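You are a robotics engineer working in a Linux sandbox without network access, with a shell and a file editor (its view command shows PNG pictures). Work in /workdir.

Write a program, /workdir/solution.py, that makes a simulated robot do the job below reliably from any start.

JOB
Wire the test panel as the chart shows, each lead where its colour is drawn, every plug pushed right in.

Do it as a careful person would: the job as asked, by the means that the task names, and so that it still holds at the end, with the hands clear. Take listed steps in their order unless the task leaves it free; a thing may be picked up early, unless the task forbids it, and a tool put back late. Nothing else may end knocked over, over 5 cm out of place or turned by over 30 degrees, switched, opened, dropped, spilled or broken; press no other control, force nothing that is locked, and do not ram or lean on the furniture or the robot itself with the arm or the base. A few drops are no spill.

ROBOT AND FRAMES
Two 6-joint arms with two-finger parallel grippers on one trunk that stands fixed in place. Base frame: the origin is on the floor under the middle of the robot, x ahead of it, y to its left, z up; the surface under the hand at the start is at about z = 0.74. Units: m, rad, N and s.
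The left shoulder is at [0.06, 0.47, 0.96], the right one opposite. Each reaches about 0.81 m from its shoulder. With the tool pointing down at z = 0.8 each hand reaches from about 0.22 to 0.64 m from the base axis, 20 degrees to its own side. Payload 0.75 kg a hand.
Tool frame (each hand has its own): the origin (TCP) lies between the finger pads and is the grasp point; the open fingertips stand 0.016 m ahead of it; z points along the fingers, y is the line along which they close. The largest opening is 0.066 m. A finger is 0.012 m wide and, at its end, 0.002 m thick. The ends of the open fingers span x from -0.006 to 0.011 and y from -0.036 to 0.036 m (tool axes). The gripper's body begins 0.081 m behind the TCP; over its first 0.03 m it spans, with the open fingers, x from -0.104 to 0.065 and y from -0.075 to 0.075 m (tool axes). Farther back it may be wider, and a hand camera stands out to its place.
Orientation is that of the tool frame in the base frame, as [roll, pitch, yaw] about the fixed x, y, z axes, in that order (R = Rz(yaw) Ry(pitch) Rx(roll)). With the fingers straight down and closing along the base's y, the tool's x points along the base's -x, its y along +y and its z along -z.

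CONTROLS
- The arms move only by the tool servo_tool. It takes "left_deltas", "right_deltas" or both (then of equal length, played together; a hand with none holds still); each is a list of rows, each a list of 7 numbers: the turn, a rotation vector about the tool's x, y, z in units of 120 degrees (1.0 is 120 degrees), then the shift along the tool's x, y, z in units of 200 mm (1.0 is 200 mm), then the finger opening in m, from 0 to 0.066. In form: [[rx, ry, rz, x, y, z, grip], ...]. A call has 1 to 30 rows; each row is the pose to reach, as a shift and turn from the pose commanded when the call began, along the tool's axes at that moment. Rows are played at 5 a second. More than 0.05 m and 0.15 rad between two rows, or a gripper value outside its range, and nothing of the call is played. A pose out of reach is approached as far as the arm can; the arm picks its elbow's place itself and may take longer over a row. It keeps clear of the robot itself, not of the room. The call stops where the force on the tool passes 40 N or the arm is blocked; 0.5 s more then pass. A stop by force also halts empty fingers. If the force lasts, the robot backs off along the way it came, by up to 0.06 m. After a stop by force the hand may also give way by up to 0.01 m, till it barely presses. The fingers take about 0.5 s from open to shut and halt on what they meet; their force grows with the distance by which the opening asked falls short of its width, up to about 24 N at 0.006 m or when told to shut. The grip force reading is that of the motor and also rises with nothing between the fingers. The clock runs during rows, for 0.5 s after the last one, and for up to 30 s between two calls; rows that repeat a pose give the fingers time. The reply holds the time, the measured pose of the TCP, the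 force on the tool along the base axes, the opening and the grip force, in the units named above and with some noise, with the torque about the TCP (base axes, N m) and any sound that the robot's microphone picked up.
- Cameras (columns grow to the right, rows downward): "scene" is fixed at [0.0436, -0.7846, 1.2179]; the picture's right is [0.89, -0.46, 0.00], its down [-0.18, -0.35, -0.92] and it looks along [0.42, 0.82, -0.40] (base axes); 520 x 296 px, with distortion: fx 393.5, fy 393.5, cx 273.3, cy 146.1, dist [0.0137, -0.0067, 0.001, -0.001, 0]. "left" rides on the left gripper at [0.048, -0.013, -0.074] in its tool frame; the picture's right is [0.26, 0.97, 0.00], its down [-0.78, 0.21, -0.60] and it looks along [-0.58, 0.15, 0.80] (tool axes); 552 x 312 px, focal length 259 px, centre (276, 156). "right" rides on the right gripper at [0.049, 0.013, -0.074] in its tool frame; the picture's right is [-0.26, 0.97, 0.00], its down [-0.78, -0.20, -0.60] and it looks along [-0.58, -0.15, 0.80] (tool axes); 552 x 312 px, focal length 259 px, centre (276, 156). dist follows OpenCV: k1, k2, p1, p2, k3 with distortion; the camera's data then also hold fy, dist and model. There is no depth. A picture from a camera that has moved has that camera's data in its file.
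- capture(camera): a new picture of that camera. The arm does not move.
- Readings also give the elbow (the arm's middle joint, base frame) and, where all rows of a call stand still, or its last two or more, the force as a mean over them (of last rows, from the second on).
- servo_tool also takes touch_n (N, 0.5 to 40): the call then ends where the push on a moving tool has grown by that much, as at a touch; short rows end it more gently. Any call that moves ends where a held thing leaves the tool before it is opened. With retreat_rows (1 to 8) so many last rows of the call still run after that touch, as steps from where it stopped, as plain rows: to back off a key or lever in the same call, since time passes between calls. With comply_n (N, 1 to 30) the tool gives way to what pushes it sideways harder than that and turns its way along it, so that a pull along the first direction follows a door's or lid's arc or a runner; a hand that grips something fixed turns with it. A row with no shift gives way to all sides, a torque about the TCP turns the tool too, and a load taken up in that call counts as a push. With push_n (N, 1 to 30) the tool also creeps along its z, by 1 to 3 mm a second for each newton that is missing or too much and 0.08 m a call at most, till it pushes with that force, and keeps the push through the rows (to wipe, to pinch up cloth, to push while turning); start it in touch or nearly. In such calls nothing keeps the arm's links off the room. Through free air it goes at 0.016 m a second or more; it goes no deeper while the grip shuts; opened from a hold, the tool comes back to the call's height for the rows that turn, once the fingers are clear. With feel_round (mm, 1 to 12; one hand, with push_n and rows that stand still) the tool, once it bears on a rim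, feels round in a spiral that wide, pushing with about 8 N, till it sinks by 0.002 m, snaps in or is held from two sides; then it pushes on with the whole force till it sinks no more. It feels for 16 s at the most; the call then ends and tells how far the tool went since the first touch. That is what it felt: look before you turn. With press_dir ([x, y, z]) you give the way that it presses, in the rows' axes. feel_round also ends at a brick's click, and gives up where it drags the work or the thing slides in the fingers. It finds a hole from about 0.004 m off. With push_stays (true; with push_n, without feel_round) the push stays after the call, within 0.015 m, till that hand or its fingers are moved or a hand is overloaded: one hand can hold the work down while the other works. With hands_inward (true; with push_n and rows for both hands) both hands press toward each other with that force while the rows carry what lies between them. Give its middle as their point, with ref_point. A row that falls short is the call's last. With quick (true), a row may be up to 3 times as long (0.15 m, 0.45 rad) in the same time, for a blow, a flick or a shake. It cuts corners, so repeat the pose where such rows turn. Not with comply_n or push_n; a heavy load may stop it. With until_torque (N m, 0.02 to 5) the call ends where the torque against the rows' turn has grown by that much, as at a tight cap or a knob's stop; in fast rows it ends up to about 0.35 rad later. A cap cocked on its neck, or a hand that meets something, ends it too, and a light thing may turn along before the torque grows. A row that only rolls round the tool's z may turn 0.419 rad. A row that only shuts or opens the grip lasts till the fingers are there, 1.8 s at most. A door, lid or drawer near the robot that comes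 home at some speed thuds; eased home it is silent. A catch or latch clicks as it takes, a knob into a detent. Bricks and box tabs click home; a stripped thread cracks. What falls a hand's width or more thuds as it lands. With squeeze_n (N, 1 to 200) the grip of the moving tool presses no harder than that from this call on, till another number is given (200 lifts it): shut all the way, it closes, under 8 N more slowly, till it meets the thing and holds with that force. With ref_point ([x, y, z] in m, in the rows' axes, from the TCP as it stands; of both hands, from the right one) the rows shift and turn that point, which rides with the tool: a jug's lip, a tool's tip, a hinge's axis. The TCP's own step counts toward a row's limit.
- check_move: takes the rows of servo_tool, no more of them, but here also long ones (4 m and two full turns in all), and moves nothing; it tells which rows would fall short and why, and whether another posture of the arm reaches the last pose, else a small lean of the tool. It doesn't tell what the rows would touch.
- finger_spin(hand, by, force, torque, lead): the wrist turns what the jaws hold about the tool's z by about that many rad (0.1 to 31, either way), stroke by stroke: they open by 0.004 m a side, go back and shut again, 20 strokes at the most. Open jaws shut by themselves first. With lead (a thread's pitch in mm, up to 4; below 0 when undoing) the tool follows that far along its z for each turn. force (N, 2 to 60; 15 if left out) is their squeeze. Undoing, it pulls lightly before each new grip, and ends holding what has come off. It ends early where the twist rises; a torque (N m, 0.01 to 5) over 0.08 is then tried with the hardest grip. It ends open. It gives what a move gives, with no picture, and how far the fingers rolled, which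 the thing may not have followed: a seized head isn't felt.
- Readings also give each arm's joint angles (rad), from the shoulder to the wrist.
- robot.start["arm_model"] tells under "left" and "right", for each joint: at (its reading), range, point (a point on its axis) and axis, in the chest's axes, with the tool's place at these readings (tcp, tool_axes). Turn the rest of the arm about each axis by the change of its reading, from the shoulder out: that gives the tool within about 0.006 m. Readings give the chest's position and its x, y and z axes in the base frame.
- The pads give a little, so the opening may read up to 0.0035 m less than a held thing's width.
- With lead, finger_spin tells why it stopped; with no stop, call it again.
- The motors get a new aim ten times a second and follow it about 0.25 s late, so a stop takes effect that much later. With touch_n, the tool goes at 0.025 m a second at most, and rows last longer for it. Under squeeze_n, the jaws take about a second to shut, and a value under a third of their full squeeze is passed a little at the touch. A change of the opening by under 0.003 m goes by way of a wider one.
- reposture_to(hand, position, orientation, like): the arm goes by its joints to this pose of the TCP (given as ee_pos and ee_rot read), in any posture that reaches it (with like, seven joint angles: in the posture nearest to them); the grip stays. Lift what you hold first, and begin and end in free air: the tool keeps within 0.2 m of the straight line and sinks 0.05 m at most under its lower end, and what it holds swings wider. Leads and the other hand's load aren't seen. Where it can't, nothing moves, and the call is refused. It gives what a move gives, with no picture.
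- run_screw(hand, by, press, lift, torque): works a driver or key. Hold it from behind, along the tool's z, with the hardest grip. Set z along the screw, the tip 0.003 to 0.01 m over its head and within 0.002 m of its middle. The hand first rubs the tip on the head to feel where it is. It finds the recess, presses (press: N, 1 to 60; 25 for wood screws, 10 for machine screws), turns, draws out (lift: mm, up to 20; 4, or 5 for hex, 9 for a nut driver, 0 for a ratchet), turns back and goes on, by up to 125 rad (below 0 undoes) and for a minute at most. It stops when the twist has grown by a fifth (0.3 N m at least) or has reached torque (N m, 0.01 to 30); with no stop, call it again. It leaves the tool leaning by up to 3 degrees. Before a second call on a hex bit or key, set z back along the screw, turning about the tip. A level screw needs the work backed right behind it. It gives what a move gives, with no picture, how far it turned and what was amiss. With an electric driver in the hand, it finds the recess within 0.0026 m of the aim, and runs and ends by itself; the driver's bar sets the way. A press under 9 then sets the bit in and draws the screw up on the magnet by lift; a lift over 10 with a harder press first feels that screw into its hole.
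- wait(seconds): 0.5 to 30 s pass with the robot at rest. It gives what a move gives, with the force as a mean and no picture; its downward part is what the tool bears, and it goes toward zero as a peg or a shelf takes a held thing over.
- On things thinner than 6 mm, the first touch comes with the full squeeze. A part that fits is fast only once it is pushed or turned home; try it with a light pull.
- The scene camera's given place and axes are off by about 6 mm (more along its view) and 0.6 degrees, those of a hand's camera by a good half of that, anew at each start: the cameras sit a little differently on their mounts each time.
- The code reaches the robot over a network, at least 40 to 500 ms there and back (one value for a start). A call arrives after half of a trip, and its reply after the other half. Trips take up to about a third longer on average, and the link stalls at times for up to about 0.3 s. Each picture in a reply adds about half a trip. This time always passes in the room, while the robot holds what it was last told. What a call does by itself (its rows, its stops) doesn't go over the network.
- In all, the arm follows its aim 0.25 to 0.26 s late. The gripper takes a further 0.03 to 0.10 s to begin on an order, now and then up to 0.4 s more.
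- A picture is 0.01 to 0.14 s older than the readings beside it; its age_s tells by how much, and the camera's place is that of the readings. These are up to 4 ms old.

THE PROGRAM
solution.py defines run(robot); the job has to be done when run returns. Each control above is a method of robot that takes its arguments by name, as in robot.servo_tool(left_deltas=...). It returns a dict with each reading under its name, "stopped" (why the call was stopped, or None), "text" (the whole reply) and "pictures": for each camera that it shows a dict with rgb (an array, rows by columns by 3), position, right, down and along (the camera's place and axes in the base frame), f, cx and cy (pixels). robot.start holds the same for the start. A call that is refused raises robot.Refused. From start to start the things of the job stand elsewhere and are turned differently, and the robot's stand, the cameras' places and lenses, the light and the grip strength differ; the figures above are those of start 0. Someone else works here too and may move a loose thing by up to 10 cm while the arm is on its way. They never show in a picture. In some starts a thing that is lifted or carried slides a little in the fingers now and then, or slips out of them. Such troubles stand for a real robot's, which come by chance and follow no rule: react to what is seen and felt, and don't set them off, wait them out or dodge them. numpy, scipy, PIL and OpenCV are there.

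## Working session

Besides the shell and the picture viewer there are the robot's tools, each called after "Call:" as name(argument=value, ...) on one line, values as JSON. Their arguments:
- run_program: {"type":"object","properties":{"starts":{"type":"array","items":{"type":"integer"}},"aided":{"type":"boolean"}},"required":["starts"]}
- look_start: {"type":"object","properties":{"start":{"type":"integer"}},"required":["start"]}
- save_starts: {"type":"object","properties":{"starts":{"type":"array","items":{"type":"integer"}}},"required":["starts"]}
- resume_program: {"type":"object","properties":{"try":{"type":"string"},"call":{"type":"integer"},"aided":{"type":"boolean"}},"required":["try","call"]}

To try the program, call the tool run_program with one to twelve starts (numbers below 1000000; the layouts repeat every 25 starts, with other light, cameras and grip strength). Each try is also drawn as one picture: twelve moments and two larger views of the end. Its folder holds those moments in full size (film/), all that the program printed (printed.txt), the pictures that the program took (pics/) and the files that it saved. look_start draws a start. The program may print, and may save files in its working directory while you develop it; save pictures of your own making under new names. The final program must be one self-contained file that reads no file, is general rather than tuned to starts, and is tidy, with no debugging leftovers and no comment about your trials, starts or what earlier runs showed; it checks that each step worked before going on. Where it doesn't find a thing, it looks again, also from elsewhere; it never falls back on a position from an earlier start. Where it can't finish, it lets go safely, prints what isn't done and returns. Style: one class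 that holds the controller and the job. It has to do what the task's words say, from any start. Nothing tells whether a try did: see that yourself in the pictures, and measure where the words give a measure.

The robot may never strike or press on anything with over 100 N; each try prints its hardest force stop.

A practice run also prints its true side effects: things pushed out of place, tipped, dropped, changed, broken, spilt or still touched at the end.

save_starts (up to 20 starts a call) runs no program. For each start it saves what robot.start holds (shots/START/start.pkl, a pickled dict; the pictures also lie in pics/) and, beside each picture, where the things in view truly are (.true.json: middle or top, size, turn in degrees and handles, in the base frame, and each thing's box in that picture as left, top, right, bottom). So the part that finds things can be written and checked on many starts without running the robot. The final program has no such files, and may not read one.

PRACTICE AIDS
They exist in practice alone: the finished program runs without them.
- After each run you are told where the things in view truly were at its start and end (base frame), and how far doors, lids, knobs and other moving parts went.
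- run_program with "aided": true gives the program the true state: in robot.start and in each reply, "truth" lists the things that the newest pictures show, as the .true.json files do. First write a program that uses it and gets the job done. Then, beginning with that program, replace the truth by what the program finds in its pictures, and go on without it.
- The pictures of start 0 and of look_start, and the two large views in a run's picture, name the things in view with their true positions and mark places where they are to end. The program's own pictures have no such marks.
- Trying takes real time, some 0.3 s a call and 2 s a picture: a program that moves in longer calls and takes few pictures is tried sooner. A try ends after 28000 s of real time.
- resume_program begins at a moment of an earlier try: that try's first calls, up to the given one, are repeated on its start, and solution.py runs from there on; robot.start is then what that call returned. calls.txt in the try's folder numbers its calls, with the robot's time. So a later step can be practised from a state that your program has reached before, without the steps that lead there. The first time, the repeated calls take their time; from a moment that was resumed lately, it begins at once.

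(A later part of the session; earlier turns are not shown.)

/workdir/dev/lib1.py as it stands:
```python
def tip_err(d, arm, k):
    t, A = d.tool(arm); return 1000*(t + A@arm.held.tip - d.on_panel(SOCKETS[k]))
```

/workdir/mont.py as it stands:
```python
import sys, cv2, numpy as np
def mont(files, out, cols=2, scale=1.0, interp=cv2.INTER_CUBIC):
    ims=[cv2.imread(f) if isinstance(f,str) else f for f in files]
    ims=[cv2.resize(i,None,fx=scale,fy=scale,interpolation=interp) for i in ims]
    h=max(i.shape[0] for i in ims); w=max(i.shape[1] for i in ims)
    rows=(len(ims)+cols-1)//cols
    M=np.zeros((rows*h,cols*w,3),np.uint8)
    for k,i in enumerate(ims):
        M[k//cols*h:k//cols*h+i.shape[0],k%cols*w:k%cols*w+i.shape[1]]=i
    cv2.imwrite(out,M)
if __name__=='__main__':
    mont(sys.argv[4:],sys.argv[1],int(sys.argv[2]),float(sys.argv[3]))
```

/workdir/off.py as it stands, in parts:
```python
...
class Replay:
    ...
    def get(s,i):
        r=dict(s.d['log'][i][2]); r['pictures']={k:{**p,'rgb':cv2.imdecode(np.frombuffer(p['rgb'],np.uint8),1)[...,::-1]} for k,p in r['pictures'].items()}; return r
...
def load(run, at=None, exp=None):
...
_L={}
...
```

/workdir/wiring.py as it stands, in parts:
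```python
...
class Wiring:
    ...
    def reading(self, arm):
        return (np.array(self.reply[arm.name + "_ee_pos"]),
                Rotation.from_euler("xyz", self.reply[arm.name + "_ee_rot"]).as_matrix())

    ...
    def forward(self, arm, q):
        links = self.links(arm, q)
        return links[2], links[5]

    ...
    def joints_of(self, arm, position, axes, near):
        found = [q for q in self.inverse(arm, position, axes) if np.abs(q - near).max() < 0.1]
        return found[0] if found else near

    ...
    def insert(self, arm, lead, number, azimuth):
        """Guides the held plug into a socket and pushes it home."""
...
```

```bash
cd /workdir && du -sh runs/024* && cat > lg.py <<'E'
"""lg.py RUN [from to] [all]: the log, shortened"""
import sys,re
run=sys.argv[1]; lo=int(sys.argv[2]) if len(sys.argv)>2 else 0; hi=int(sys.argv[3]) if len(sys.argv)>3 else 10**9
skip=sys.argv[4].split(',') if len(sys.argv)>4 else ['fix','stock','glance']
for l in open(f'/workdir/runs/{run}/printed.txt'):
    w=l.split()
    if len(w)>3 and w[0].isdigit():
        if not lo<=int(w[0])<=hi or w[3] in skip: continue
        l=re.sub(r'( \| )?stops so far: \d+, the hardest at \d+ N','',l)
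        if l.split()[3:]==['REPLY']: continue
        l=l.replace('out of reach, approached as far as the arm can','SHORT')
        l=' '.join(w[:1]+l.split()[3:])
    print(l.rstrip()[:190])
E
python lg.py 024_start0 0 330
```

```text
375M	runs/024_start0
402M	runs/024_start21
483M	runs/024_start7
25 calibrated [0.4422 -0.026 0.7926 0.0172] 0.2427 1.55
52 PLACES [((5, 12), [0.314, 0.029, 0.759]), ((0, 6), [0.557, -0.239, 0.755]), ((3, 4), [0.469, 0.188, 0.759]), ((1, 2), [0.357, -0.241, 0.756]), ((7, 16), [0.31, 0.186, 0.758]), ((11, 14), 
52 MARK stock
57 found [([0.315, 0.029, 0.757], [-0.05, -0.98, 0.2], [0.88, 0.91]), ([0.275, 0.028, 0.757], [0.01, -1.0, 0.08], [0.86, 0.9])]
57 plan (5, 12) right 0.652 52 5 False [0.0973 0.4402 -0.8926]
61 plug [0.3146 0.0294 0.7565] [0.0151 -0.9926 0.1208] [0.678] 0.9238 [0.0796 0.8129 -0.4406]
63 plug [0.3142 0.0299 0.7574] [0.0193 -0.9919 0.1254] [0.6528] 0.8797 [-0.3903 0.4804 0.9067]
65 width 0.0112
67 hold [20.4 -0.2 27.5] 50.37 [0.5628] was [21.9 -0 28.7] 51.41 4.996
67 way in 5 10
71 hold [20.7 -0.3 27.9] 53.46 [0.3693] was [20.4 -0.2 27.5] 50.37 1.321
71 tip [-2 0.7 41.2] False [0.7, 1.0, 2.8]
73 hold [20.2 -0.3 28.6] 52 [0.5057] was [20.4 -0.2 27.5] 50.37 1.263
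73 tip [-2.2 1.1 9.8] True [1.8, 1.4, 3.1]
75 hold [19.9 -0.3 28.9] 50.84 [0.4883] was [20.4 -0.2 27.5] 50.37 1.3
75 tip [0.1 2.9 2.8] True [-5.4, -5.8, 3.0]
77 hold [19.8 -0.4 29.2] 50.75 [0.5358] was [20.4 -0.2 27.5] 50.37 1.553
77 tip [0.7 0.8 2.1] True [5.8, 6.0, -4.7]
79 hold [19.8 -0.5 29] 51.96 [0.455] was [20.4 -0.2 27.5] 50.37 1.347
79 tip [2.9 0.7 -4.5] True [-8.4, -8.2, 9.1]
81 hold [19.7 -0.4 28.6] 53.65 [0.389] was [20.4 -0.2 27.5] 50.37 0.9164
81 tip [3.3 1 -8.8] True [-7.2, -5.3, 18.3]
83 hold [17.7 -0.1 26.9] 52.68 [0.3697] was [20.4 -0.2 27.5] 50.37 7.109
83 tip [7 1.8 -9.3] True [-15.5, -13.8, 22.8]
85 hold [17.1 -0.3 21.9] 56.01 [0.4011] was [17.7 -0.1 26.9] 52.68 9.014
85 tip [5.5 1 -9.1] False [-4.6, -5.3, 22.5]
87 hold [18.7 -0.2 20.1] 55.01 [0.4477] was [17.1 -0.3 21.9] 56.01 2.473
87 tip [-4.3 0.8 8.7] True [5.8, 5.8, -4.2]
89 hold [18.7 -0.4 20.1] 54.07 [0.5172] was [18.7 -0.2 20.1] 55.01 0.3175
89 tip [-2.4 -0.6 -1.5] True [-3.1, -3.3, 4.9]
91 hold [18.2 -0.3 20.6] 52.68 [0.4883] was [18.7 -0.2 20.1] 55.01 0.857
91 tip [-1.3 0.6 2] True [-0.6, 1.0, -5.0]
93 hold [17.4 -0.9 20] 58.82 [0.6799] was [18.7 -0.2 20.1] 55.01 3.921
93 tip [4 1.1 -1] True [-6.3, -5.6, 12.5]
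95 hold [17.5 -0.8 19.8] 59.58 [0.6056] was [17.4 -0.9 20] 58.82 0.2257
95 tip [-1.2 1.4 10.8] True [6.0, 4.3, -5.6]
97 hold [18.1 -0.9 18.8] 61.82 [0.639] was [17.4 -0.9 20] 58.82 0.8518
97 tip [-2.1 0.6 0.8] True [0.0, -0.1, 4.7]
99 hold [17.5 -1 19.8] 59.39 [0.5687] was [17.4 -0.9 20] 58.82 0.275
99 tip [-2.6 1.6 1.3] True [1.2, 1.2, -5.1]
101 hold [17.3 -1 20] 59.47 [0.6437] was [17.4 -0.9 20] 58.82 0.2601
101 tip [-1.6 0.6 0.7] True [-4.5, -3.6, 6.4]
103 hold [18 -0.9 19] 61.55 [0.6516] was [17.4 -0.9 20] 58.82 0.5983
103 tip [-0.5 1.2 2.8] True [1.9, 3.3, -4.5]
105 hold [19.4 -0.7 17.1] 66.01 [0.429] was [17.4 -0.9 20] 58.82 2.6
105 tip [0.8365 1.224 -0.6449] False [-4.0, -4.6, 13.0]
107 hold [19.5 -0.7 15.9] 69.89 [0.5677] was [19.4 -0.7 17.1] 66.01 0.959
107 tip [-0.8 0.5 6.4] False [1.8, 0.8, 2.4]
109 hold [19.3 -0.6 16.1] 69.73 [0.4722] was [19.4 -0.7 17.1] 66.01 1.169
109 tip [-0.6325 -1.005 0.5775] False [0.0, -0.1, 3.7]
111 hold [19.3 -0.5 16.9] 67.07 [0.4338] was [19.4 -0.7 17.1] 66.01 0.2702
111 tip [-0.3 2.6 2.6] False [-17.9, -16.4, 27.9]
111 TROUBLE a plug did not go into its socket
117 REPLY right hand SHORT: row 1 (row 1: the arm would meet the robot's body; short by 0.004 m and 0.0 rad)
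120 MARK (5, 12)
124 found [([0.285, -0.067, 0.763], [-0.17, 0.98, 0.12], [0.86, 0.83]), ([0.282, -0.055, 0.758], [0.31, -0.92, 0.23], [0.58, 0.66])]
124 plan (5, 12) right 0.5272 45 5 False [-0.1084 0.523 -0.8454]
127 plug [0.2816 -0.0539 0.7572] [0.3201 -0.9181 0.2338] [0.163] 0.507 [-0.4087 1.258 -1.15]
129 plug [0.2811 -0.0526 0.757] [0.3085 -0.8855 0.3475] [0.1902] 0.4841 [-0.458 1.27 -0.2056]
131 REPLY | stopped in row 1 (right hand): the force on the tool passed its limit at 40 N (the readings are from after the stop); the commanded pose is now the measured one
131 TROUBLE the right arm was stopped: stopped in row 1 (right hand): the force on the tool passed its limit at 40 N (the readings are from after the stop); the commanded pose is now the mea
132 MARK (5, 12)
136 found [([0.288, -0.065, 0.76], [-0.33, 0.9, 0.27], [0.91, 0.88]), ([0.354, -0.178, 0.754], [-0.94, 0.34, -0.07], [0.84, 0.83])]
136 plan (5, 12) right 0.4203 45 5 False [0.2232 -0.4371 -0.8713]
139 plug [0.287 -0.0643 0.7613] [-0.324 0.9093 0.2611] [0.6178] 0.8441 [-0.9931 0.3137 1.123]
141 plug [0.2867 -0.0641 0.7636] [-0.3293 0.9059 0.2662] [0.5786] 0.8304 [-0.3 0.3 2.3]
143 width 0.0112
145 hold [21.8 -0.3 28.2] 45.13 [0.5241] was [22.1 0 28.5] 44.48 1.633
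145 way in 5 10
148 hold [22 -0.2 27.9] 45.26 [0.4741] was [21.8 -0.3 28.2] 45.13 0.3135
148 tip [-0.5 0.9 45.7] False [0.5, 2.0, 2.5]
150 hold [21.9 -0.1 28.1] 45.11 [0.5584] was [21.8 -0.3 28.2] 45.13 0.3447
150 tip [-0.9 6.5 11.5] True [1.3, 2.0, 1.9]
152 hold [21.6 -0.1 28.5] 44.45 [0.5266] was [21.8 -0.3 28.2] 45.13 0.4054
152 tip [-0.8 -0.3 3] True [1.8, 0.4, 2.5]
154 hold [23.8 -0.5 26] 53.21 [0.5489] was [21.8 -0.3 28.2] 45.13 3.525
154 tip [0.7065 0.736 -0.8543] True [-10.3, -8.9, 11.4]
156 hold [24.9 -0.5 24.6] 57.49 [0.5179] was [23.8 -0.5 26] 53.21 1.761
156 tip [1.5 1.1 13.1] True [6.5, 6.6, -4.3]
158 hold [25 -0.5 24.4] 57.65 [0.549] was [23.8 -0.5 26] 53.21 2.084
158 tip [-1.8 -1.1 0.8] True [1.1, 1.2, 2.9]
160 hold [25.1 -0.5 24.5] 58.15 [0.4602] was [25 -0.5 24.4] 57.65 0.2141
160 tip [-1.065 0.9652 0.6707] True [1.1, 1.8, 1.9]
162 hold [24.5 -0.7 24.7] 57.67 [0.5058] was [25 -0.5 24.4] 57.65 1.538
162 tip [1.9 2.1 -0.8] True [-9.8, -8.7, 10.8]
164 hold [25.5 -0.5 23] 61.78 [0.4771] was [25 -0.5 24.4] 57.65 0.6475
164 tip [0.2 1.7 9.8] True [4.0, 5.6, -5.4]
166 hold [25.1 -0.6 23.7] 60.4 [0.505] was [25 -0.5 24.4] 57.65 0.8821
166 tip [-0.0442 -0.054 -0.9043] True [-0.1, -1.4, 3.8]
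168 hold [25.4 -0.4 23.2] 61.43 [0.454] was [25 -0.5 24.4] 57.65 0.6856
168 tip [0.9 0.1 -4.8] True [2.3, 1.0, 6.9]
170 hold [25 -0.6 23] 61.73 [0.4387] was [25 -0.5 24.4] 57.65 2.077
170 tip [2 0.7 -11.5] False [-16.1, -12.5, 19.3]
172 hold [25.1 -0.5 19.7] 65.98 [0.4318] was [25 -0.6 23] 61.73 3.577
172 tip [2.2 0.8 -11.6] False [-7.3, -6.3, 27.3]
173 REPLY | stopped in row 3 (right hand): the force on the tool passed its limit at 52 N (the readings are from after the stop); the commanded pose is now the measured one
173 TROUBLE the right arm was stopped: stopped in row 3 (right hand): the force on the tool passed its limit at 52 N (the readings are from after the stop); the commanded pose is now the mea
179 REPLY right hand SHORT: row 1 (row 1: the arm would meet the robot's body; short by 0.015 m and 0.017 rad)
182 MARK (5, 12)
186 found [([0.298, -0.074, 0.764], [-0.42, 0.9, -0.08], [0.87, 0.8]), ([0.295, -0.067, 0.754], [-0.16, 0.18, 0.97], [0.6, 0.8])]
186 plan (5, 12) right 0.5648 52 5 False [0.3497 -0.5871 -0.7301]
188 plug [0.2984 -0.0733 0.7589] [-0.3964 0.918 -0.012] [0.5176] 0.8167 [0.4 0.5 -4.9]
190 plug [0.2977 -0.0728 0.7609] [-0.4148 0.895 0.1638] [0.4658] 0.8268 [-0.8 0.5 2]
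192 width 0.0112
194 hold [25.5 -0.3 29.6] 47.62 [0.4614] was [27.1 -0 28.6] 51.69 3.651
194 way in 5 10
197 hold [25.4 -0.4 30] 47.13 [0.4772] was [25.5 -0.3 29.6] 47.62 0.7151
197 tip [-1.1 -1.7 36.1] False [0.6, 1.5, 1.9]
199 hold [25.4 -0.3 29.8] 46.92 [0.5126] was [25.5 -0.3 29.6] 47.62 0.3104
199 tip [-2.6 2 3.7] True [1.0, 1.9, 2.3]
201 hold [25.8 -0.3 29.2] 47.7 [0.4551] was [25.5 -0.3 29.6] 47.62 0.3355
201 tip [-0.7706 0.4077 0.2575] True [-0.3, 1.5, 2.4]
203 hold [27.5 -0.6 26.8] 54.63 [0.5643] was [25.5 -0.3 29.6] 47.62 3.09
203 tip [0.821 0.7599 -0.8039] True [-8.3, -7.3, 12.8]
205 hold [28.4 -0.3 25.6] 58.18 [0.5205] was [27.5 -0.6 26.8] 54.63 1.976
205 tip [0.6 1.7 12.3] True [6.4, 5.4, -4.8]
207 hold [27.6 -0.5 26.6] 55.44 [0.4272] was [27.5 -0.6 26.8] 54.63 0.4237
207 tip [-0.7798 -0.5315 -0.6777] True [-0.7, -0.9, 5.7]
209 hold [27.5 -0.6 26.9] 55.33 [0.4406] was [27.5 -0.6 26.8] 54.63 0.2985
209 tip [0.4 0.2 -9.1] True [-7.3, -7.2, 8.6]
211 hold [28.1 -0.6 24.5] 59.11 [0.4423] was [27.5 -0.6 26.8] 54.63 1.596
211 tip [3.9 0.7 -11.2] True [-9.9, -7.5, 17.4]
213 hold [26.5 -0.7 22.5] 58.65 [0.422] was [27.5 -0.6 26.8] 54.63 8.471
213 tip [2.5 0.5 -10.7] True [-11.2, -11.0, 21.5]
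215 hold [22.7 -0.5 17.6] 58.98 [0.1925] was [26.5 -0.7 22.5] 58.65 16.24
215 tip [7.8 1.5 -17.1] False [-6.0, -5.2, 21.3]
217 hold [25.2 -1.1 19.9] 62.01 [0.2879] was [26.5 -0.7 22.5] 58.65 6.719
217 tip [-0.8 3.2 14] True [4.8, 6.6, -5.4]
219 hold [24.3 -1.1 16.8] 61.85 [0.2915] was [25.2 -1.1 19.9] 62.01 7.342
219 tip [-5.6 0.7 -0.3] True [-1.0, -1.2, 6.6]
221 hold [25.6 -1.2 11.8] 65.13 [0.3352] was [24.3 -1.1 16.8] 61.85 4.648
221 tip [-8.4 0.5 0.3] False [-8.7, -7.8, 9.0]
223 hold [25.9 -0.7 11.1] 65.62 [0.4033] was [25.6 -1.2 11.8] 65.13 0.6337
223 tip [-1.3 2.5 0.4] False [-7.2, -6.1, 8.2]
225 hold [25.8 -0.8 11.1] 65.66 [0.3619] was [25.6 -1.2 11.8] 65.13 0.457
225 tip [0.9 -0.5 3.1] False [3.8, 5.9, -5.9]
227 hold [26.1 -0.7 10.1] 68.61 [0.2821] was [25.6 -1.2 11.8] 65.13 0.4642
227 tip [3.3 0.2 -0.8] False [-9.9, -9.3, 16.2]
229 hold [26 -0.5 10.1] 68.99 [0.3374] was [25.6 -1.2 11.8] 65.13 0.6002
229 tip [0.3 1.9 11.5] True [4.1, 4.5, -6.5]
231 hold [25.9 -0.6 10.5] 68.14 [0.3427] was [25.6 -1.2 11.8] 65.13 0.4838
231 tip [-1.097 1.05 -0.0181] False [-1.2, -1.1, 7.8]
233 hold [26 -0.5 10.3] 67.83 [0.3557] was [25.6 -1.2 11.8] 65.13 0.5734
233 tip [0.1547 -0.4622 0.6753] False [-0.3, 0.6, -6.1]
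235 hold [25.9 -0.7 10.4] 68.07 [0.4339] was [25.6 -1.2 11.8] 65.13 0.5703
235 tip [1.6 -0.2 -3.7] False [-13.6, -12.4, 21.2]
236 REPLY | stopped in row 3 (right hand): the force on the tool passed its limit at 50 N (the readings are from after the stop); the commanded pose is now the measured one
236 TROUBLE the right arm was stopped: stopped in row 3 (right hand): the force on the tool passed its limit at 50 N (the readings are from after the stop); the commanded pose is now the mea
242 REPLY right hand SHORT: row 1 (row 1: the arm would meet the robot's body; short by 0.008 m and 0.0 rad)
245 MARK (5, 12)
249 found [([0.242, -0.057, 0.749], [-0.95, -0.08, -0.29], [0.66, 0.6]), ([0.227, -0.06, 0.743], [0.84, 0.2, 0.5], [0.56, 0.48])]
249 TROUBLE a plug lies where no hand can take it
249 MARK (5, 12)
253 found [([0.242, -0.055, 0.749], [-0.95, -0.09, -0.28], [0.68, 0.78]), ([0.23, -0.054, 0.74], [0.57, -0.19, 0.8], [0.55, 0.48])]
253 TROUBLE a plug lies where no hand can take it
253 MARK (5, 12)
258 found [([0.562, -0.236, 0.753], [0.03, -0.98, -0.2], [0.9, 0.8]), ([0.521, -0.236, 0.752], [-0.0, -0.98, -0.22], [0.86, 0.7]), ([0.521, -0.235, 0.741], [0.06, -0.91, 0.4], [0.79, 0.4])]
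258 plan (0, 6) right 3.715 90 0 True [0.0884 0.2011 -0.9756]
261 plug [0.562 -0.2329 0.7553] [0.0322 -0.9989 -0.0333] [0.7082] 0.9254 [-0.3 2.9 2]
263 plug [0.5623 -0.2326 0.7559] [0.031 -0.9994 0.0157] [0.6803] 0.8177 [0.2291 0.2803 0.619]
265 width 0.011
267 hold [32.3 -0.3 9.6] 92.87 [0.4544] was [33.8 -0 13] 89.84 8.046
269 hold [32.9 -0.1 9.7] 92.31 [0.4146] was [32.3 -0.3 9.6] 92.87 2.393
274 hold [27 -0.4 25.8] 53.37 [0.494] was [24.7 -0.3 30.3] 47 3.092
274 way in 0 30
277 hold [27.5 -0.2 25.3] 55.18 [0.6049] was [27 -0.4 25.8] 53.37 1.006
277 tip [-0.6 -3.4 36.3] False [1.4, 1.8, 3.0]
279 hold [27.6 -0.3 25.2] 55.55 [0.5558] was [27 -0.4 25.8] 53.37 1.185
279 tip [-1.2 -4.8 1.9] False [-1.9, -2.0, 4.0]
281 hold [27.5 -0.3 25.3] 54.9 [0.5538] was [27 -0.4 25.8] 53.37 0.8495
281 tip [-2.3 3.1 -0.2] True [-6.5, -9.8, 6.6]
283 hold [27.9 -0.3 24.7] 56.35 [0.6174] was [27 -0.4 25.8] 53.37 1.737
283 tip [1.045 -0.1164 -0.3248] False [6.8, 11.9, -6.9]
285 hold [26.7 -0.5 26.2] 52.05 [0.5658] was [27 -0.4 25.8] 53.37 0.6381
285 tip [-0.1 0.1 -9.5] False [-3.0, -4.0, 8.1]
287 hold [27.7 -0.7 24.6] 56.55 [0.5498] was [27 -0.4 25.8] 53.37 0.8053
287 tip [1.9 1.6 -12] False [-7.6, -12.2, 14.4]
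289 hold [27.6 -1 23.8] 57.39 [0.5353] was [27 -0.4 25.8] 53.37 1.437
289 tip [4.2 2.8 -12.9] False [-7.2, -8.5, 15.9]
290 REPLY heard: snap
291 hold [25.5 -1.1 21.9] 54.59 [0.5207] was [27 -0.4 25.8] 53.37 9.412
291 tip [2.5 1.1 -15.6] False [-3.8, -5.2, 16.3]
294 MARK (0, 6)
299 found [([0.337, 0.067, 0.771], [0.77, -0.05, 0.64], [0.64, 0.75])]
299 plan (0, 6) left 0.4877 52 6 False [0.0356 0.0587 -0.9976]
301 plug [0.3378 0.0674 0.7706] [0.7587 -0.048 0.6497] [0.5108] 0.6353 [0.3175 0.2554 -0.0936]
303 plug [0.3375 0.0677 0.7689] [0.7941 -0.0422 0.6063] [0.4692] 0.4712 [-0.3 0.3 -1.7]
305 width 0.0112
307 hold [24.9 -0.2 30.4] 43.51 [0.5385] was [27.4 0 29.7] 52.53 6.584
307 way in 6 -10
309 hold [25.1 -0.3 29.4] 43.98 [0.357] was [24.9 -0.2 30.4] 43.51 1.36
309 tip [-1.5 0.1 42.7] True [0.3, -0.6, 2.9]
311 hold [25.2 -0.3 29.7] 44.16 [0.3877] was [24.9 -0.2 30.4] 43.51 0.6919
311 tip [-3.5 -0.3 10.5] True [0.1, -1.2, 3.3]
313 hold [25 -0.2 30.2] 43.77 [0.3659] was [24.9 -0.2 30.4] 43.51 0.1601
313 tip [-1.1 0.6 3.2] True [-0.6, 0.6, 3.1]
315 hold [23.6 0.2 31.6] 39.58 [0.4286] was [24.9 -0.2 30.4] 43.51 3.348
315 tip [4.9 -0.2 -4.2] True [0.6, -0.1, 6.1]
317 hold [23.4 0.2 31.5] 39.33 [0.4053] was [23.6 0.2 31.6] 39.58 0.5068
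317 tip [4.9 -1 -10.1] True [-8.6, 11.6, 17.8]
319 hold [25.8 0.4 28.7] 46.41 [0.5319] was [23.6 0.2 31.6] 39.58 4.306
319 tip [2.3 -0.5 -9.7] True [-7.6, 8.2, 21.0]
321 hold [23.5 0.3 23.6] 45.46 [0.4257] was [25.8 0.4 28.7] 46.41 14.09
321 tip [6.6 -0.9 -9.8] True [-4.7, 6.2, 19.9]
323 hold [23.1 -0.1 24.8] 41.58 [0.4289] was [23.5 0.3 23.6] 45.46 2.251
323 tip [-4.2 -7.1 13.3] True [1.0, 0.3, -5.5]
325 hold [23.6 -0.3 22.6] 40.94 [0.5174] was [23.1 -0.1 24.8] 41.58 2.71
325 tip [-6.1 -1.6 0.8] True [-4.1, 5.5, 2.8]
327 hold [23.4 -0.3 22.5] 39.61 [0.6072] was [23.6 -0.3 22.6] 40.94 0.8456
327 tip [-2.5 -0 0.5] True [-5.1, 5.8, 3.0]
329 hold [23.9 -0.5 21.9] 41 [0.6055] was [23.6 -0.3 22.6] 40.94 0.8655
329 tip [-0.4 -1.3 3.4] True [1.6, -0.7, -5.5]
the right arm was stopped: stopped in row 3 (right hand): the force on the tool passed its limit at 40 N (the readings are from after the stop); the commanded pose is now the measured one
SEATED [0, 3, 11, 14]
```

```bash
cd /workdir && python off.py 024_start0 4 0.8 77 79 81 83 152 154 166 170 285 287 289 291 313 315 317 319; cat dev/an_fric.py | head -50
```

```text
exec(open('dev/base.py').read())
for s in (0,1,5,7):
    st,log=pickle.load(open(f'runs/008_start{s}/log.pkl','rb'))
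    for h in ('left','right'):
        K=Kin(h); prev=None; D=[]
        for name,k,r,t,cmd in log:
            if name!='servo_tool' or h+'_deltas' not in k: continue
            qj=np.array(r[h+'_joint angles'])[Arm.J]
            qm=K.ik(r[h+'_ee_pos'],Rot.from_euler('xyz',r[h+'_ee_rot']).as_matrix(),qj,0); qc=K.ik(*cmd[h],qj,0)
            if prev is not None: D.append(np.r_[qc-prev[0],qc-qj,qm-qj,qj-prev[1],len(k[h+'_deltas'])])
            prev=(qc,qj)
        D=np.array(D)
        out=[]
        for j in range(6):
            a=D[D[:,j]>.04,6+j]; b=D[D[:,j]<-.04,6+j]
            out.append('%5.1f/%5.1f(%.1f)'%(1e3*np.median(a),1e3*np.median(b),1e3*(a.std()+b.std())/2))
        print(s,h,*out,(1e3*D[:,12:18].mean(0)).round(1))
        if s==0 and h=='left':
            for d in D[:26]: print((1e3*d[:6]).round(0),(1e3*d[18:24]).round(0),(1e3*d[6:12]).round(0),d[-1])
```

View /workdir/v/a.png

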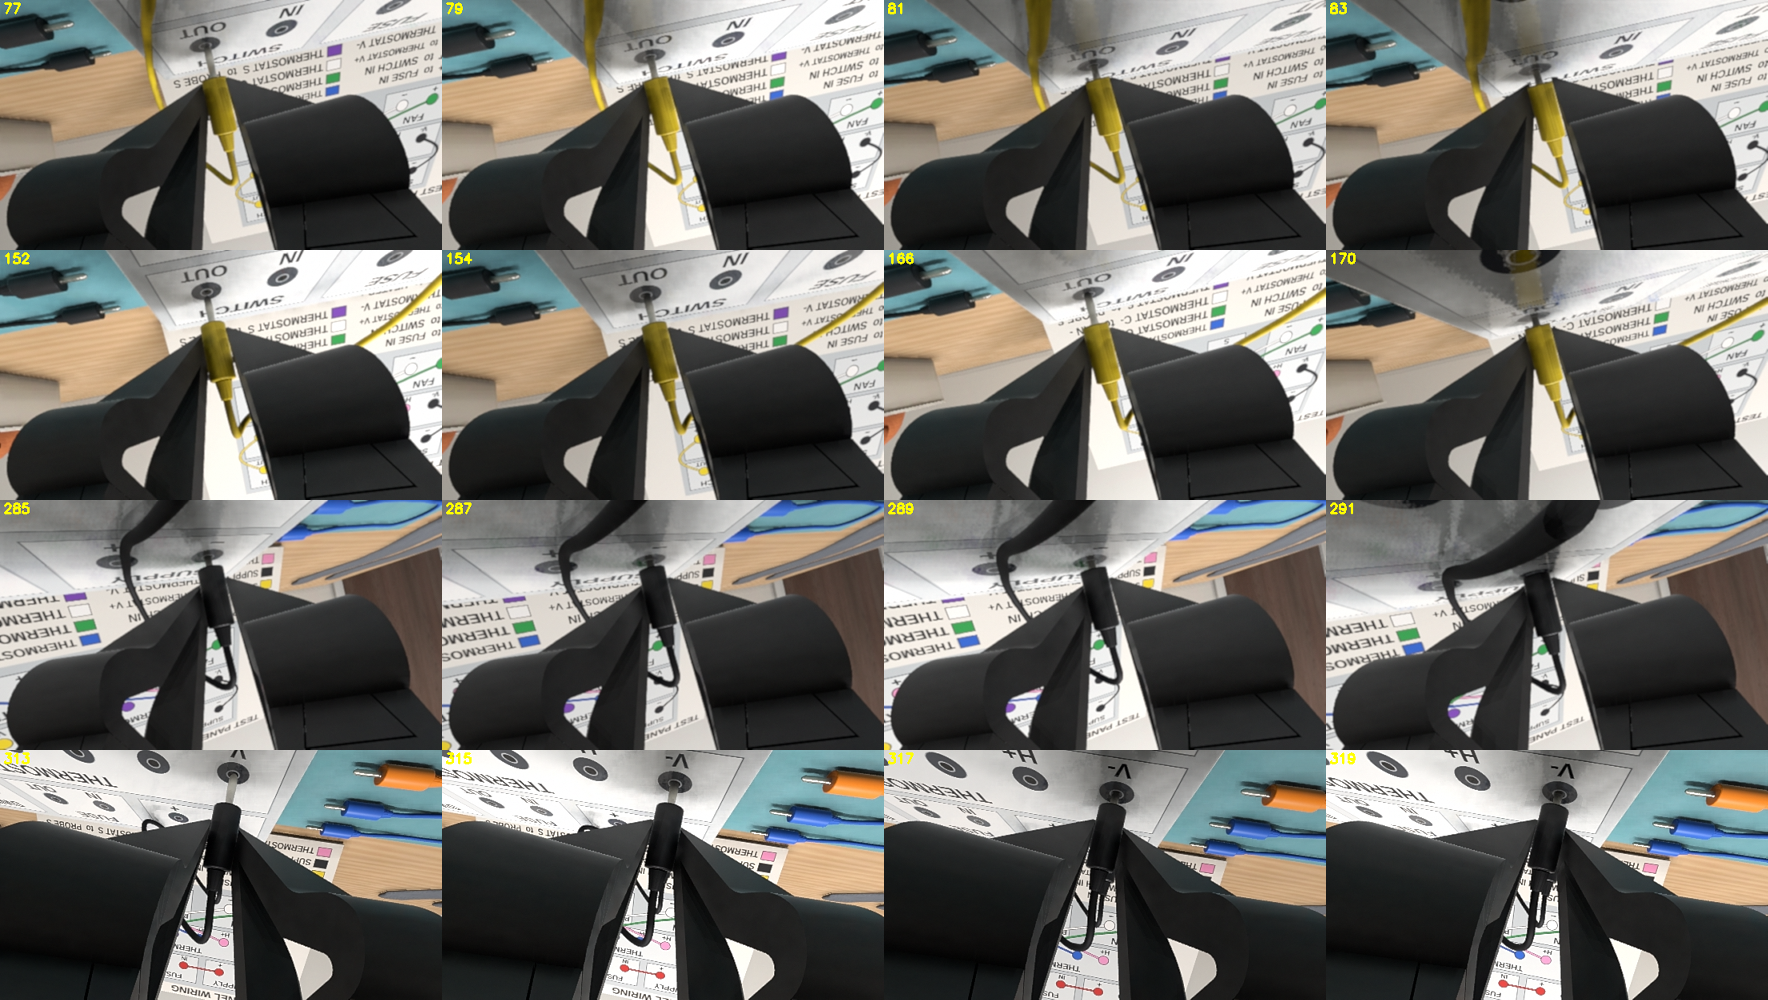

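```bash
cd /workdir && cat > dev/an_k.py <<'E'
import sys; sys.path.insert(0,'/workdir')
from off import *
import off
from scipy.spatial.transform import Rotation
def series(run):
    d,G=load(run); L=d.robot.d; out=[]
    cmd={h:d.arms[h].command for h in d.arms}; qprev={h:d.arms[h].q for h in d.arms}
    for i,(name,a,r) in enumerate(L['log']):
        if name!='servo_tool' or isinstance(r,tuple): continue
        d.reply=r
        for h,arm in d.arms.items():
            if h+'_deltas' not in a: continue
            row=np.array(a[h+'_deltas'][-1]); p,R=cmd[h]
            cmd[h]=(p+R@row[3:6]*0.2, R@G['turn'](row[:3]*np.radians(120)))
            co=np.array(r[h+'_joint angles'])[G['JOINTS']]
            q=d.joints_of(arm,*d.reading(arm),co); qc=d.joints_of(arm,*cmd[h],co)
            bad=r['stopped'] or any('out of reach' in k for k in r)
            if bad: cmd[h]=d.reading(arm)
            p,R=d.forward(arm,q)
            J=np.array([np.r_[d.forward(arm,q+e)[0]-p, G['turn_of'](d.forward(arm,q+e)[1]@R.T)]/1e-5 for e in np.eye(6)*1e-5]).T
            W=np.r_[r[h+'_ft_force'],r[h+'_torque']]
            out.append(dict(n=i+1,h=h,q=q,qc=qc,dq=q-qprev[h],tau=J.T@W,W=W,J=J,bad=bad,rows=len(a[h+'_deltas']),p=p,R=R,co=co,heard=r.get('heard')))
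            qprev[h]=q
    return out
if __name__=='__main__':
    import matplotlib
E
python - <<'E'
import sys; sys.path.insert(0,'/workdir/dev'); sys.path.insert(0,'/workdir')
exec(open('/workdir/dev/an_k.py').read().split("if __name__")[0])
np.set_printoptions(precision=2,suppress=True,linewidth=200)
ALL={}
for run in ('024_start0','024_start7','024_start21'):
    S=series(run); ALL[run]=S; off._L.clear()
    for h in ('left','right'):
        D=[s for s in S if s['h']==h and not s['bad'] and s['rows']<8]
        E=np.array([s['qc']-s['q'] for s in D]); T=np.array([s['tau'] for s in D]); Q=np.array([s['q'] for s in D]); dq=np.array([s['dq'] for s in D])
        o=[]
        for j in range(6):
            A=np.c_[T[:,j],np.ones(len(T))]
            w=np.ones(len(T))
            for _ in range(5):
                x=np.linalg.lstsq(A*w[:,None],E[:,j]*w,rcond=None)[0]; r=E[:,j]-A@x; w=1/np.sqrt(1+(r/0.002)**2)
            o.append('K%6.1f off%5.1f sd%4.1f'%(-1/x[0],1e3*x[1],1e3*1.48*np.median(abs(r))))
        print(run,h,len(D),' | '.join(o))
pickle.dump(ALL,open('/workdir/dev/series.pkl','wb'))
E
```

```text
024_start0 left 162 K-3808.7 off -1.9 sd 4.9 | K 177.9 off -9.7 sd11.2 | K 381.8 off -2.8 sd11.2 | K 118.4 off -0.0 sd12.2 | K 228.8 off  1.7 sd 9.3 | K  19.9 off  0.4 sd12.7
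024_start0 right 551 K1454.5 off  0.5 sd 4.1 | K 198.4 off-11.6 sd12.1 | K 275.3 off -5.9 sd 8.4 | K 151.5 off  2.3 sd 8.5 | K 482.6 off  0.3 sd 8.2 | K  28.6 off -1.7 sd11.3
024_start7 left 402 K-11335.2 off -0.4 sd 4.3 | K 191.2 off-15.2 sd11.2 | K 265.3 off  2.3 sd12.2 | K 560.7 off -3.5 sd11.4 | K 392.8 off -0.3 sd 6.4 | K  16.6 off  6.0 sd14.7
024_start7 right 481 K2158.6 off  0.3 sd 4.4 | K 190.6 off-14.2 sd12.1 | K 296.3 off -0.9 sd 8.9 | K 214.5 off  1.7 sd 9.9 | K 502.7 off  1.1 sd 9.5 | K  18.1 off -2.7 sd13.5
024_start21 left 505 K3325.0 off -1.0 sd 3.6 | K 208.4 off -7.6 sd16.9 | K 241.4 off -1.5 sd 7.5 | K 106.8 off -1.2 sd13.0 | K 355.6 off  0.3 sd 6.4 | K  39.0 off  4.5 sd12.3
024_start21 right 210 K36820.2 off -3.2 sd 3.9 | K 197.3 off  1.3 sd22.6 | K 232.7 off  0.2 sd 9.4 | K 112.0 off -3.4 sd10.4 | K2481.1 off -0.5 sd 7.6 | K  96.0 off  1.1 sd 6.4
```

```bash
cd /workdir && python - <<'E'
import pickle, numpy as np
np.set_printoptions(precision=1,suppress=True,linewidth=200)
ALL=pickle.load(open('/workdir/dev/series.pkl','rb'))
for s in [s for s in ALL['024_start0'] if s['h']=='right' and 50<s['n']<160]:
    print(s['n'],'B' if s['bad'] else ' ','%2d'%s['rows'],'e',' '.join('%6.1f'%v for v in 1e3*(s['qc']-s['q'])),' tau',' '.join('%6.2f'%v for v in s['tau']),' dq',' '.join('%6.0f'%v for v in 1e3*s['dq']))
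E
grep -n "^11[67] \|^ 11[67] " runs/024_start0/calls.txt | cut -c1-300; python - <<'E'
import pickle
L=pickle.load(open('/workdir/runs/024_start0/log.pkl','rb'))
for n in (117,131): print(L['log'][n-1][2]['text']); print()
E
```

```text
51    9 e    7.2    4.7   13.7   -8.1   -9.1   10.0  tau  -0.17  -0.68  -0.82   0.01   0.06   0.03  dq    100   -508    690   -144   -690   -213
53    6 e    4.5   -4.5  -13.7   -9.2   10.5   13.0  tau  -0.05   1.08   1.22  -0.13  -0.29  -0.03  dq   -392   -287   -156     -0    426    304
59   24 e    2.7    3.3   14.0    1.5  -10.9    1.9  tau  -0.41  -1.91  -1.82  -0.01  -0.52  -0.05  dq    680    777   -567    221   -622   2125
60    4 e    3.6    9.6    9.1   -4.6  -10.2    6.0  tau  -0.20  -1.59  -1.55   0.06  -0.43  -0.00  dq      1    155     92     92   -244   -110
62    4 e   -2.5    4.7   13.5   21.9  -15.7  -21.0  tau   0.21  -1.63  -1.12   0.12  -0.04  -0.04  dq    -21     95      5    316    -96   -371
64    2 e   -0.6    5.5   -2.5    9.0   -8.8   -3.6  tau   0.49  -1.11   1.06  -0.10   0.87  -0.07  dq     -1     40    -32     34    -18    -42
65    1 e   -1.2    4.9   -1.4   -2.0   -3.2   -0.7  tau   0.11  -0.68   0.82  -0.09   0.72  -0.03  dq      1      1     -1     11     -6     -3
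66    2 e   -1.7  -27.3   16.3   -1.4   -2.5    2.7  tau  -0.88   1.02  -1.87   0.10  -1.46   0.04  dq     -0    -55      7    -91     57     98
68   24 e    0.2    6.1  -11.3   -3.1    4.5   -3.8  tau  -0.74   0.96   3.04   0.45   2.03   0.03  dq    242   -284   -422  -1083    731   -532
69   24 e    1.7    3.7   -3.2  -10.3   -5.7    7.1  tau  -0.86  -0.01   2.12   0.56   1.27   0.09  dq   -307   -167    703   -622   -482     72
70    6 e   -0.1    3.9   12.6  -20.0   -0.5   13.0  tau   0.00  -1.58  -1.33  -0.18   0.18   0.09  dq   -124    256    -64   -304   -189    280
72    2 e    2.6    6.6   10.8  -12.3   11.3    5.0  tau   0.04  -1.90  -1.76  -0.32   0.08   0.04  dq     -0     73     10   -166     -4    187
74    1 e   -0.3    2.3   -1.0   -7.4    6.6    6.0  tau  -0.83  -0.58   1.80   0.33   0.79  -0.05  dq      2     27    -11    -43      8     36
76    1 e    1.4  -23.1   15.2   -9.7   11.9    9.5  tau   0.77   1.42  -1.42  -0.26  -0.86   0.04  dq     -5     -1      4    -10     -4      9
78    2 e    4.8    9.9   -0.6   -4.1    9.3   12.2  tau  -0.86  -3.09   1.41   0.37   1.06  -0.00  dq     -2     20     -0    -55      6     55
80    3 e   -1.9   27.0   12.5   -1.8   -7.9   10.5  tau   0.09  -8.39  -2.49  -0.53   1.67  -0.06  dq      6     18     -0    -47     22     57
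82    3 e    1.6   34.2    1.6   -3.7  -20.3   18.3  tau  -1.31  -9.23   0.18   0.03   3.09  -0.13  dq     -5     10     -8    -12     -7      9
84    4 e    6.2   40.9   21.0   -0.9   -8.7   20.2  tau  -0.80 -10.91  -4.36  -0.85   2.70  -0.06  dq      5     20     16   -126     44    142
86    3 e    1.3  -16.1    5.1    0.4   10.6   -4.8  tau   0.88   1.22  -1.47  -0.47  -0.91  -0.06  dq     16    -61     45     23      6    -24
88    1 e   -2.2   13.7   -5.9    3.0    5.7   -0.7  tau  -0.32  -1.91   0.13   0.05   0.49  -0.01  dq      0     28    -14      6     10    -25
90    1 e   -3.2  -19.6   -0.5  -15.4    4.6   11.6  tau   0.54   2.60   1.43   0.34  -0.72   0.05  dq     -0     -1     -5      5      1     16
92    3 e    0.6   23.3    1.4   -3.3   -1.8    9.3  tau  -0.36  -5.42  -0.87  -0.15   1.46  -0.04  dq     -4     20    -11    -45     11     41
94    2 e    0.7  -16.1    7.5  -10.7   14.0    2.1  tau   0.03   2.12  -0.65  -0.12  -0.92   0.07  dq     17    -27     39    -52     43     83
96    1 e   -2.5   12.1    6.1    0.2    8.5   -4.3  tau   0.06  -2.38  -1.31  -0.24   0.39   0.05  dq      2     28      1    -44     17     38
98    1 e   -1.3  -15.7   -4.5    1.5   -3.6   -3.0  tau   0.06   2.40   0.91   0.15  -0.52  -0.03  dq     -5     -5     -0      2    -19     -6
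100    1 e   -4.8   13.9   -4.2   -6.4   10.0    2.3  tau  -0.08  -2.50   0.12   0.15   0.60   0.06  dq      1      3     -1      3      9     -3
102    1 e   -3.8  -17.4   -2.8   -1.8    8.8    1.1  tau   0.80   1.90   0.11  -0.03  -0.83   0.04  dq     -1     -1     -1     -7      3      3
104    3 e   -0.9   23.2    4.2   -1.8   -0.4   11.3  tau  -0.67  -5.91  -1.71  -0.21   1.68   0.01  dq     -2     21    -10    -31     21     29
106    2 e    0.3   10.7   10.3  -10.9   16.1    3.9  tau  -0.16  -1.38  -1.19  -0.23   0.23   0.03  dq     18      7     38   -105    106    124
108    1 e   -0.7    8.8    8.8  -10.5    8.3    2.2  tau   0.17  -1.58  -0.70  -0.20   0.04  -0.03  dq      0     20      1    -21     24     21
110    2 e   -4.8   35.5   -9.2   -3.7    5.8   41.5  tau   0.03  -8.82   2.46   0.51   0.74  -0.49  dq      4      5      0    -30     16    -11
112    3 e   -2.4  -17.1    9.2    3.3    2.0   -5.9  tau   1.20   2.48  -0.54  -0.41  -1.00  -0.05  dq     -2   -108     14     79    -63   -110
113   24 e    1.7    5.9   -9.1   -2.3   11.3   -3.1  tau  -2.19  -0.20   1.84   0.55   1.50   0.01  dq    130    -69   -471    891    537  -2308
114   24 e    3.3  -14.7    1.6   -6.8    4.5    6.2  tau   1.23  -0.70  -3.06  -0.11  -2.70  -0.01  dq   -113    -46   -655    800    554  -2071
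115   22 e    1.8    2.5   14.4   -5.2  -10.2    9.3  tau   0.05  -1.83  -1.07  -0.22   0.17   0.05  dq    335    282    613    -49   -703    674
117 B  3 e    2.1   53.2   13.9  -12.5  -54.7   37.7  tau  -0.21  -3.77  -0.35   0.58   1.18  -0.09  dq     -0      9      2     -7    -10      3
118    1 e    0.5  -18.4   -0.1    1.4    9.5   -4.2  tau   0.07  -2.14  -1.76   0.10  -0.61  -0.09  dq     -0     -0     -0      2     -1     -1
119    1 e    1.1  -18.8    1.6   -1.6    7.5   -1.7  tau   0.41  -2.01  -2.26   0.04  -0.85  -0.07  dq     -1      0     -2      3      2     -3
120    3 e    0.6  -30.2  -26.3    8.7   16.6  -19.5  tau   0.01   1.76   0.79   0.19  -0.38  -0.01  dq     26    -56     -4     19     92    -12
121    9 e   -1.7  -30.4   -6.3    4.4   13.9   -7.0  tau   0.42   0.02  -2.69  -0.15  -2.26  -0.02  dq   -120   -150    -22    231    173    278
123    9 e   -3.5  -23.8   -8.1    4.2   10.9   -4.9  tau  -0.32  -0.12  -2.60   0.20  -1.50  -0.01  dq   -417   -273    417    522   -343   -633
125   24 e    3.0  -21.4   -8.9    0.4    7.5   11.5  tau  -0.31   0.14  -2.54   0.32  -1.45  -0.08  dq     93    -84     52    226   -133   2224
126   15 e    4.4   -4.9    1.4    0.9   -0.9    1.1  tau  -0.55  -1.43  -1.30   0.18  -0.11  -0.03  dq     55    276    123    415   -350    591
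128    3 e    6.1   -4.9  -17.2  -15.2    3.2   19.6  tau   0.38  -0.55   1.89  -0.36   1.13  -0.03  dq     21    106    -40     96    -47   -107
130    2 e   18.0    9.4  -10.1  -20.8   -2.1   13.8  tau  -0.79  -6.22   0.74  -0.03   2.03   0.09  dq     48     11    -78   -295    -18    328
131 B  1 e    8.9    8.2   -9.1  -17.9    8.4    6.9  tau   0.06   0.41   0.31   0.01  -0.09   0.05  dq      9      1     -1     -3    -11      7
132    1 e    2.2   -0.3    1.6    1.6   -1.1   -1.7  tau  -0.06  -0.31  -0.71   0.05  -0.44  -0.01  dq     -2      0     -2     -2      1      2
133    8 e    8.1  -15.1    4.7   -4.4  -10.0    9.3  tau  -0.47   0.86  -2.04   0.22  -1.49  -0.04  dq    -82   -310    -16   -140    300    362
135   14 e    3.3   11.4   -0.6   -1.0    0.9    2.5  tau   0.25  -1.28  -0.99   0.17   0.02   0.03  dq    352    210   -380   -615    415   -325
137   24 e    5.2   10.3  -17.3    1.8    7.6   -2.7  tau  -1.36   0.76   2.70   0.10   1.92  -0.00  dq     46    248   -505   -379    624  -2174
138    5 e    2.6    2.9   -0.2    2.3   -1.8    7.3  tau   1.04  -1.19  -1.72  -0.02  -0.72   0.01  dq     -8    142    157     24   -273     94
140    3 e   -0.5    4.4    8.1    1.7   -4.6    3.2  tau   0.43  -1.26  -0.90   0.00   0.04  -0.02  dq    -10     40     34    -20    -71     20
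142    2 e    1.3    4.3    5.1    4.9   -5.2    2.3  tau  -0.19  -0.89  -0.30  -0.27   0.32   0.01  dq     -6      8     28      5    -42      2
143    1 e    2.2    2.5    3.3    0.9   -2.8    4.6  tau  -0.24  -0.28   1.07   0.10   0.96   0.02  dq     -1      2      2      4     -2     -2
144    2 e    4.6  -20.7  -12.9    1.0    5.3    9.0  tau  -0.10   1.21   0.26   0.03  -0.58   0.03  dq     -3    -62     -2      3     62    -32
146   24 e    3.3   -8.7   -5.5   -1.9    1.7    3.7  tau   1.28   0.73  -1.26   0.03  -1.24   0.01  dq    101   -751    273   -369   -212   1810
147   20 e    0.1    8.7    7.8  -26.1   -1.5   27.3  tau   0.51  -1.36  -1.31  -0.13  -0.16   0.06  dq   -521    365    300   -361   -797    258
149    3 e    4.2    5.0   13.6  -34.0   -1.0   31.2  tau   0.21  -1.21  -1.35  -0.16  -0.02   0.08  dq      5     74      8   -147    -31    170
151    1 e    0.2    6.5    7.3  -15.7   12.2   11.2  tau  -0.26  -1.61  -1.43  -0.22  -0.15   0.06  dq     -3     13     20    -81      2     88
153    2 e    2.0   15.8   -4.5  -25.8   -7.2   37.2  tau  -0.92  -4.01   1.40   0.28   1.81  -0.02  dq     -2     19    -10    -50      1     37
155    2 e    6.2  -21.6   13.1  -25.4   12.7   20.1  tau   0.93   1.24  -1.72  -0.37  -1.06   0.04  dq     30    -21     76   -337     76    366
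157    1 e   -1.9    6.2    9.6   -7.4    6.0    6.0  tau   0.27  -1.69  -1.42  -0.23  -0.04   0.08  dq     -1     24      8    -58      5     58
159    1 e    5.1    6.1   10.5  -15.3   15.5   16.0  tau   0.48  -1.19  -1.22  -0.24  -0.07   0.06  dq     16     18     26   -148     67    159
116:116 258.4 s capture
117:117 259.6 s servo_tool
t: 259.6
left_ee_pos: [0.3047, 0.379, 1.0054]
left_ee_rot: [3.103, 0.059, 3.012]
left_ft_force: [0.1, 0.1, 0.1]
left_torque: [0.03, -0.02, 0.02]
left_width: 0.0659
left_gripper_force: 0.0
left_joint angles: [0.396, -0.335, 0.0, 2.101, -0.054, 1.33, 0.279]
left_elbow: [0.0191, 0.4872, 1.2637]
right_ee_pos: [0.3015, -0.0604, 0.7879]
right_ee_rot: [3.082, -0.435, -0.525]
right_ft_force: [-2.4, -4.7, 10.0]
right_torque: [0.36, 1.0, -0.06]
right_width: 0.0109
right_gripper_force: 23.7
right_joint angles: [1.21, 0.747, 0.0, 1.429, -0.461, 1.147, -1.164]
right_elbow: [0.1453, -0.2401, 1.1397]
right hand out of reach, approached as far as the arm can: row 1 (row 1: the arm would meet the robot's body; short by 0.004 m and 0.0 rad)
right joints allow a turn about the tool's z of: [4.189, 0.0]
chest position: [0.0001, -0.0, 0.9599]
chest axes: [[1.0, 0.0, 0.0], [0.0, 1.0, 0.0], [0.0, 0.0, 1.0]]

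t: 286.8
left_ee_pos: [0.3047, 0.3791, 1.0055]
left_ee_rot: [3.103, 0.059, 3.012]
left_ft_force: [0.3, -0.3, 0.0]
left_mean force: [0.23, -0.67, 0.12]
left_torque: [-0.03, 0.0, 0.03]
left_width: 0.0659
left_gripper_force: 0.0
left_joint angles: [0.396, -0.337, 0.0, 2.101, -0.054, 1.33, 0.279]
left_elbow: [0.0214, 0.491, 1.2633]
right_ee_pos: [0.2836, -0.0625, 0.7673]
right_ee_rot: [3.085, -0.448, 1.934]
right_ft_force: [-0.6, -0.2, -1.0]
right_mean force: [-4.62, -12.3, 19.52]
right_torque: [0.07, -0.16, -0.14]
right_width: 0.0229
right_gripper_force: 0.1
right_joint angles: [0.923, 0.578, 0.0, 1.874, 0.756, 0.515, 1.508]
right_elbow: [0.1907, -0.2984, 1.1793]
right joints allow a turn about the tool's z of: [1.571, -4.538]
chest position: [0.0001, -0.0, 0.9599]
chest axes: [[1.0, 0.0, 0.0], [0.0, 1.0, 0.0], [0.0, 0.0, 1.0]]
stops so far: 1, the hardest at 40 N
stopped in row 1 (right hand): the force on the tool passed its limit at 40 N (the readings are from after the stop); the commanded pose is now the measured one
```

```bash
cd /workdir && python - <<'E'
import pickle, numpy as np
from scipy.optimize import least_squares
np.set_printoptions(precision=2,suppress=True,linewidth=200)
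ALL=pickle.load(open('/workdir/dev/series.pkl','rb'))
for run in ALL:
  for h in ('left','right'):
    S=[s for s in ALL[run] if s['h']==h]
    P=[(a,b) for a,b in zip(S,S[1:]) if not a['bad'] and not b['bad'] and np.abs(b['dq']).max()<0.08 and a['rows']<6 and b['rows']<6 and b['q'][4]>0.5]
    de=np.array([(b['qc']-b['q'])-(a['qc']-a['q']) for a,b in P]); dW=np.array([b['W']-a['W'] for a,b in P]); J=np.array([b['J'] for a,b in P])
    dt=np.einsum('nij,ni->nj',J,dW); dtF=np.einsum('nij,ni->nj',J[:,:3],dW[:,:3]); dtT=dt-dtF
    o=[]
    for j in range(6):
        A=np.c_[dtF[:,j],dtT[:,j]]
        x=np.linalg.lstsq(A,de[:,j],rcond=None)[0]; r=de[:,j]-A@x
        o.append('%5.1f %6.1f sd%4.1f/%4.1f'%(*(-1e3*x),1e3*r.std(),1e3*de[:,j].std()))
    print(run[4:],h[0],len(P),' | '.join(o))
E
```

```text
start0 l 95   0.2   -2.3 sd 4.1/ 4.1 |   5.7    6.6 sd 9.5/28.9 |   3.3   12.6 sd 6.2/ 8.0 |   8.5   16.2 sd 8.9/ 9.8 |   2.1   19.5 sd 6.3/ 9.8 |  -0.0   79.5 sd 9.6/12.3
start0 r 278   0.7    0.1 sd 3.7/ 3.8 |   5.4    8.6 sd 8.2/24.6 |   3.3    8.5 sd 6.2/ 8.9 |   6.1   26.3 sd 7.8/ 8.6 |   2.4   10.2 sd 6.2/ 7.8 |  -0.0   46.2 sd 9.9/10.5
start7 l 202  -0.0   -1.2 sd 3.6/ 3.7 |   5.6    9.7 sd 8.3/25.1 |   2.6    4.4 sd 6.2/ 7.6 |   9.6   18.5 sd 8.6/ 9.2 |   2.3    5.2 sd 5.5/ 6.7 |  -0.0   49.4 sd10.0/10.5
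start7 r 203   1.2    3.1 sd 3.5/ 3.7 |   6.0   17.2 sd10.5/27.2 |   3.2    5.4 sd 6.1/ 8.6 |   8.2   18.0 sd 7.6/ 8.2 |   1.3    7.9 sd 7.3/ 8.0 |  -0.0   48.4 sd10.2/10.9
start21 l 269   0.4    0.6 sd 2.5/ 2.5 |   5.8    7.2 sd 9.2/24.1 |   3.5    7.3 sd 6.4/ 8.7 |   7.7   20.2 sd 8.3/ 8.8 |   1.5    9.2 sd 5.1/ 6.0 |  -0.0   15.8 sd 9.3/ 9.4
start21 r 108   0.2    1.6 sd 2.2/ 2.2 |   6.1    9.5 sd 9.6/21.9 |   3.1   -8.1 sd 6.0/ 8.6 |   7.7   36.9 sd 6.8/ 8.0 |   0.5   17.8 sd 6.1/ 7.2 |  -0.0   -8.8 sd 8.7/ 8.8
```

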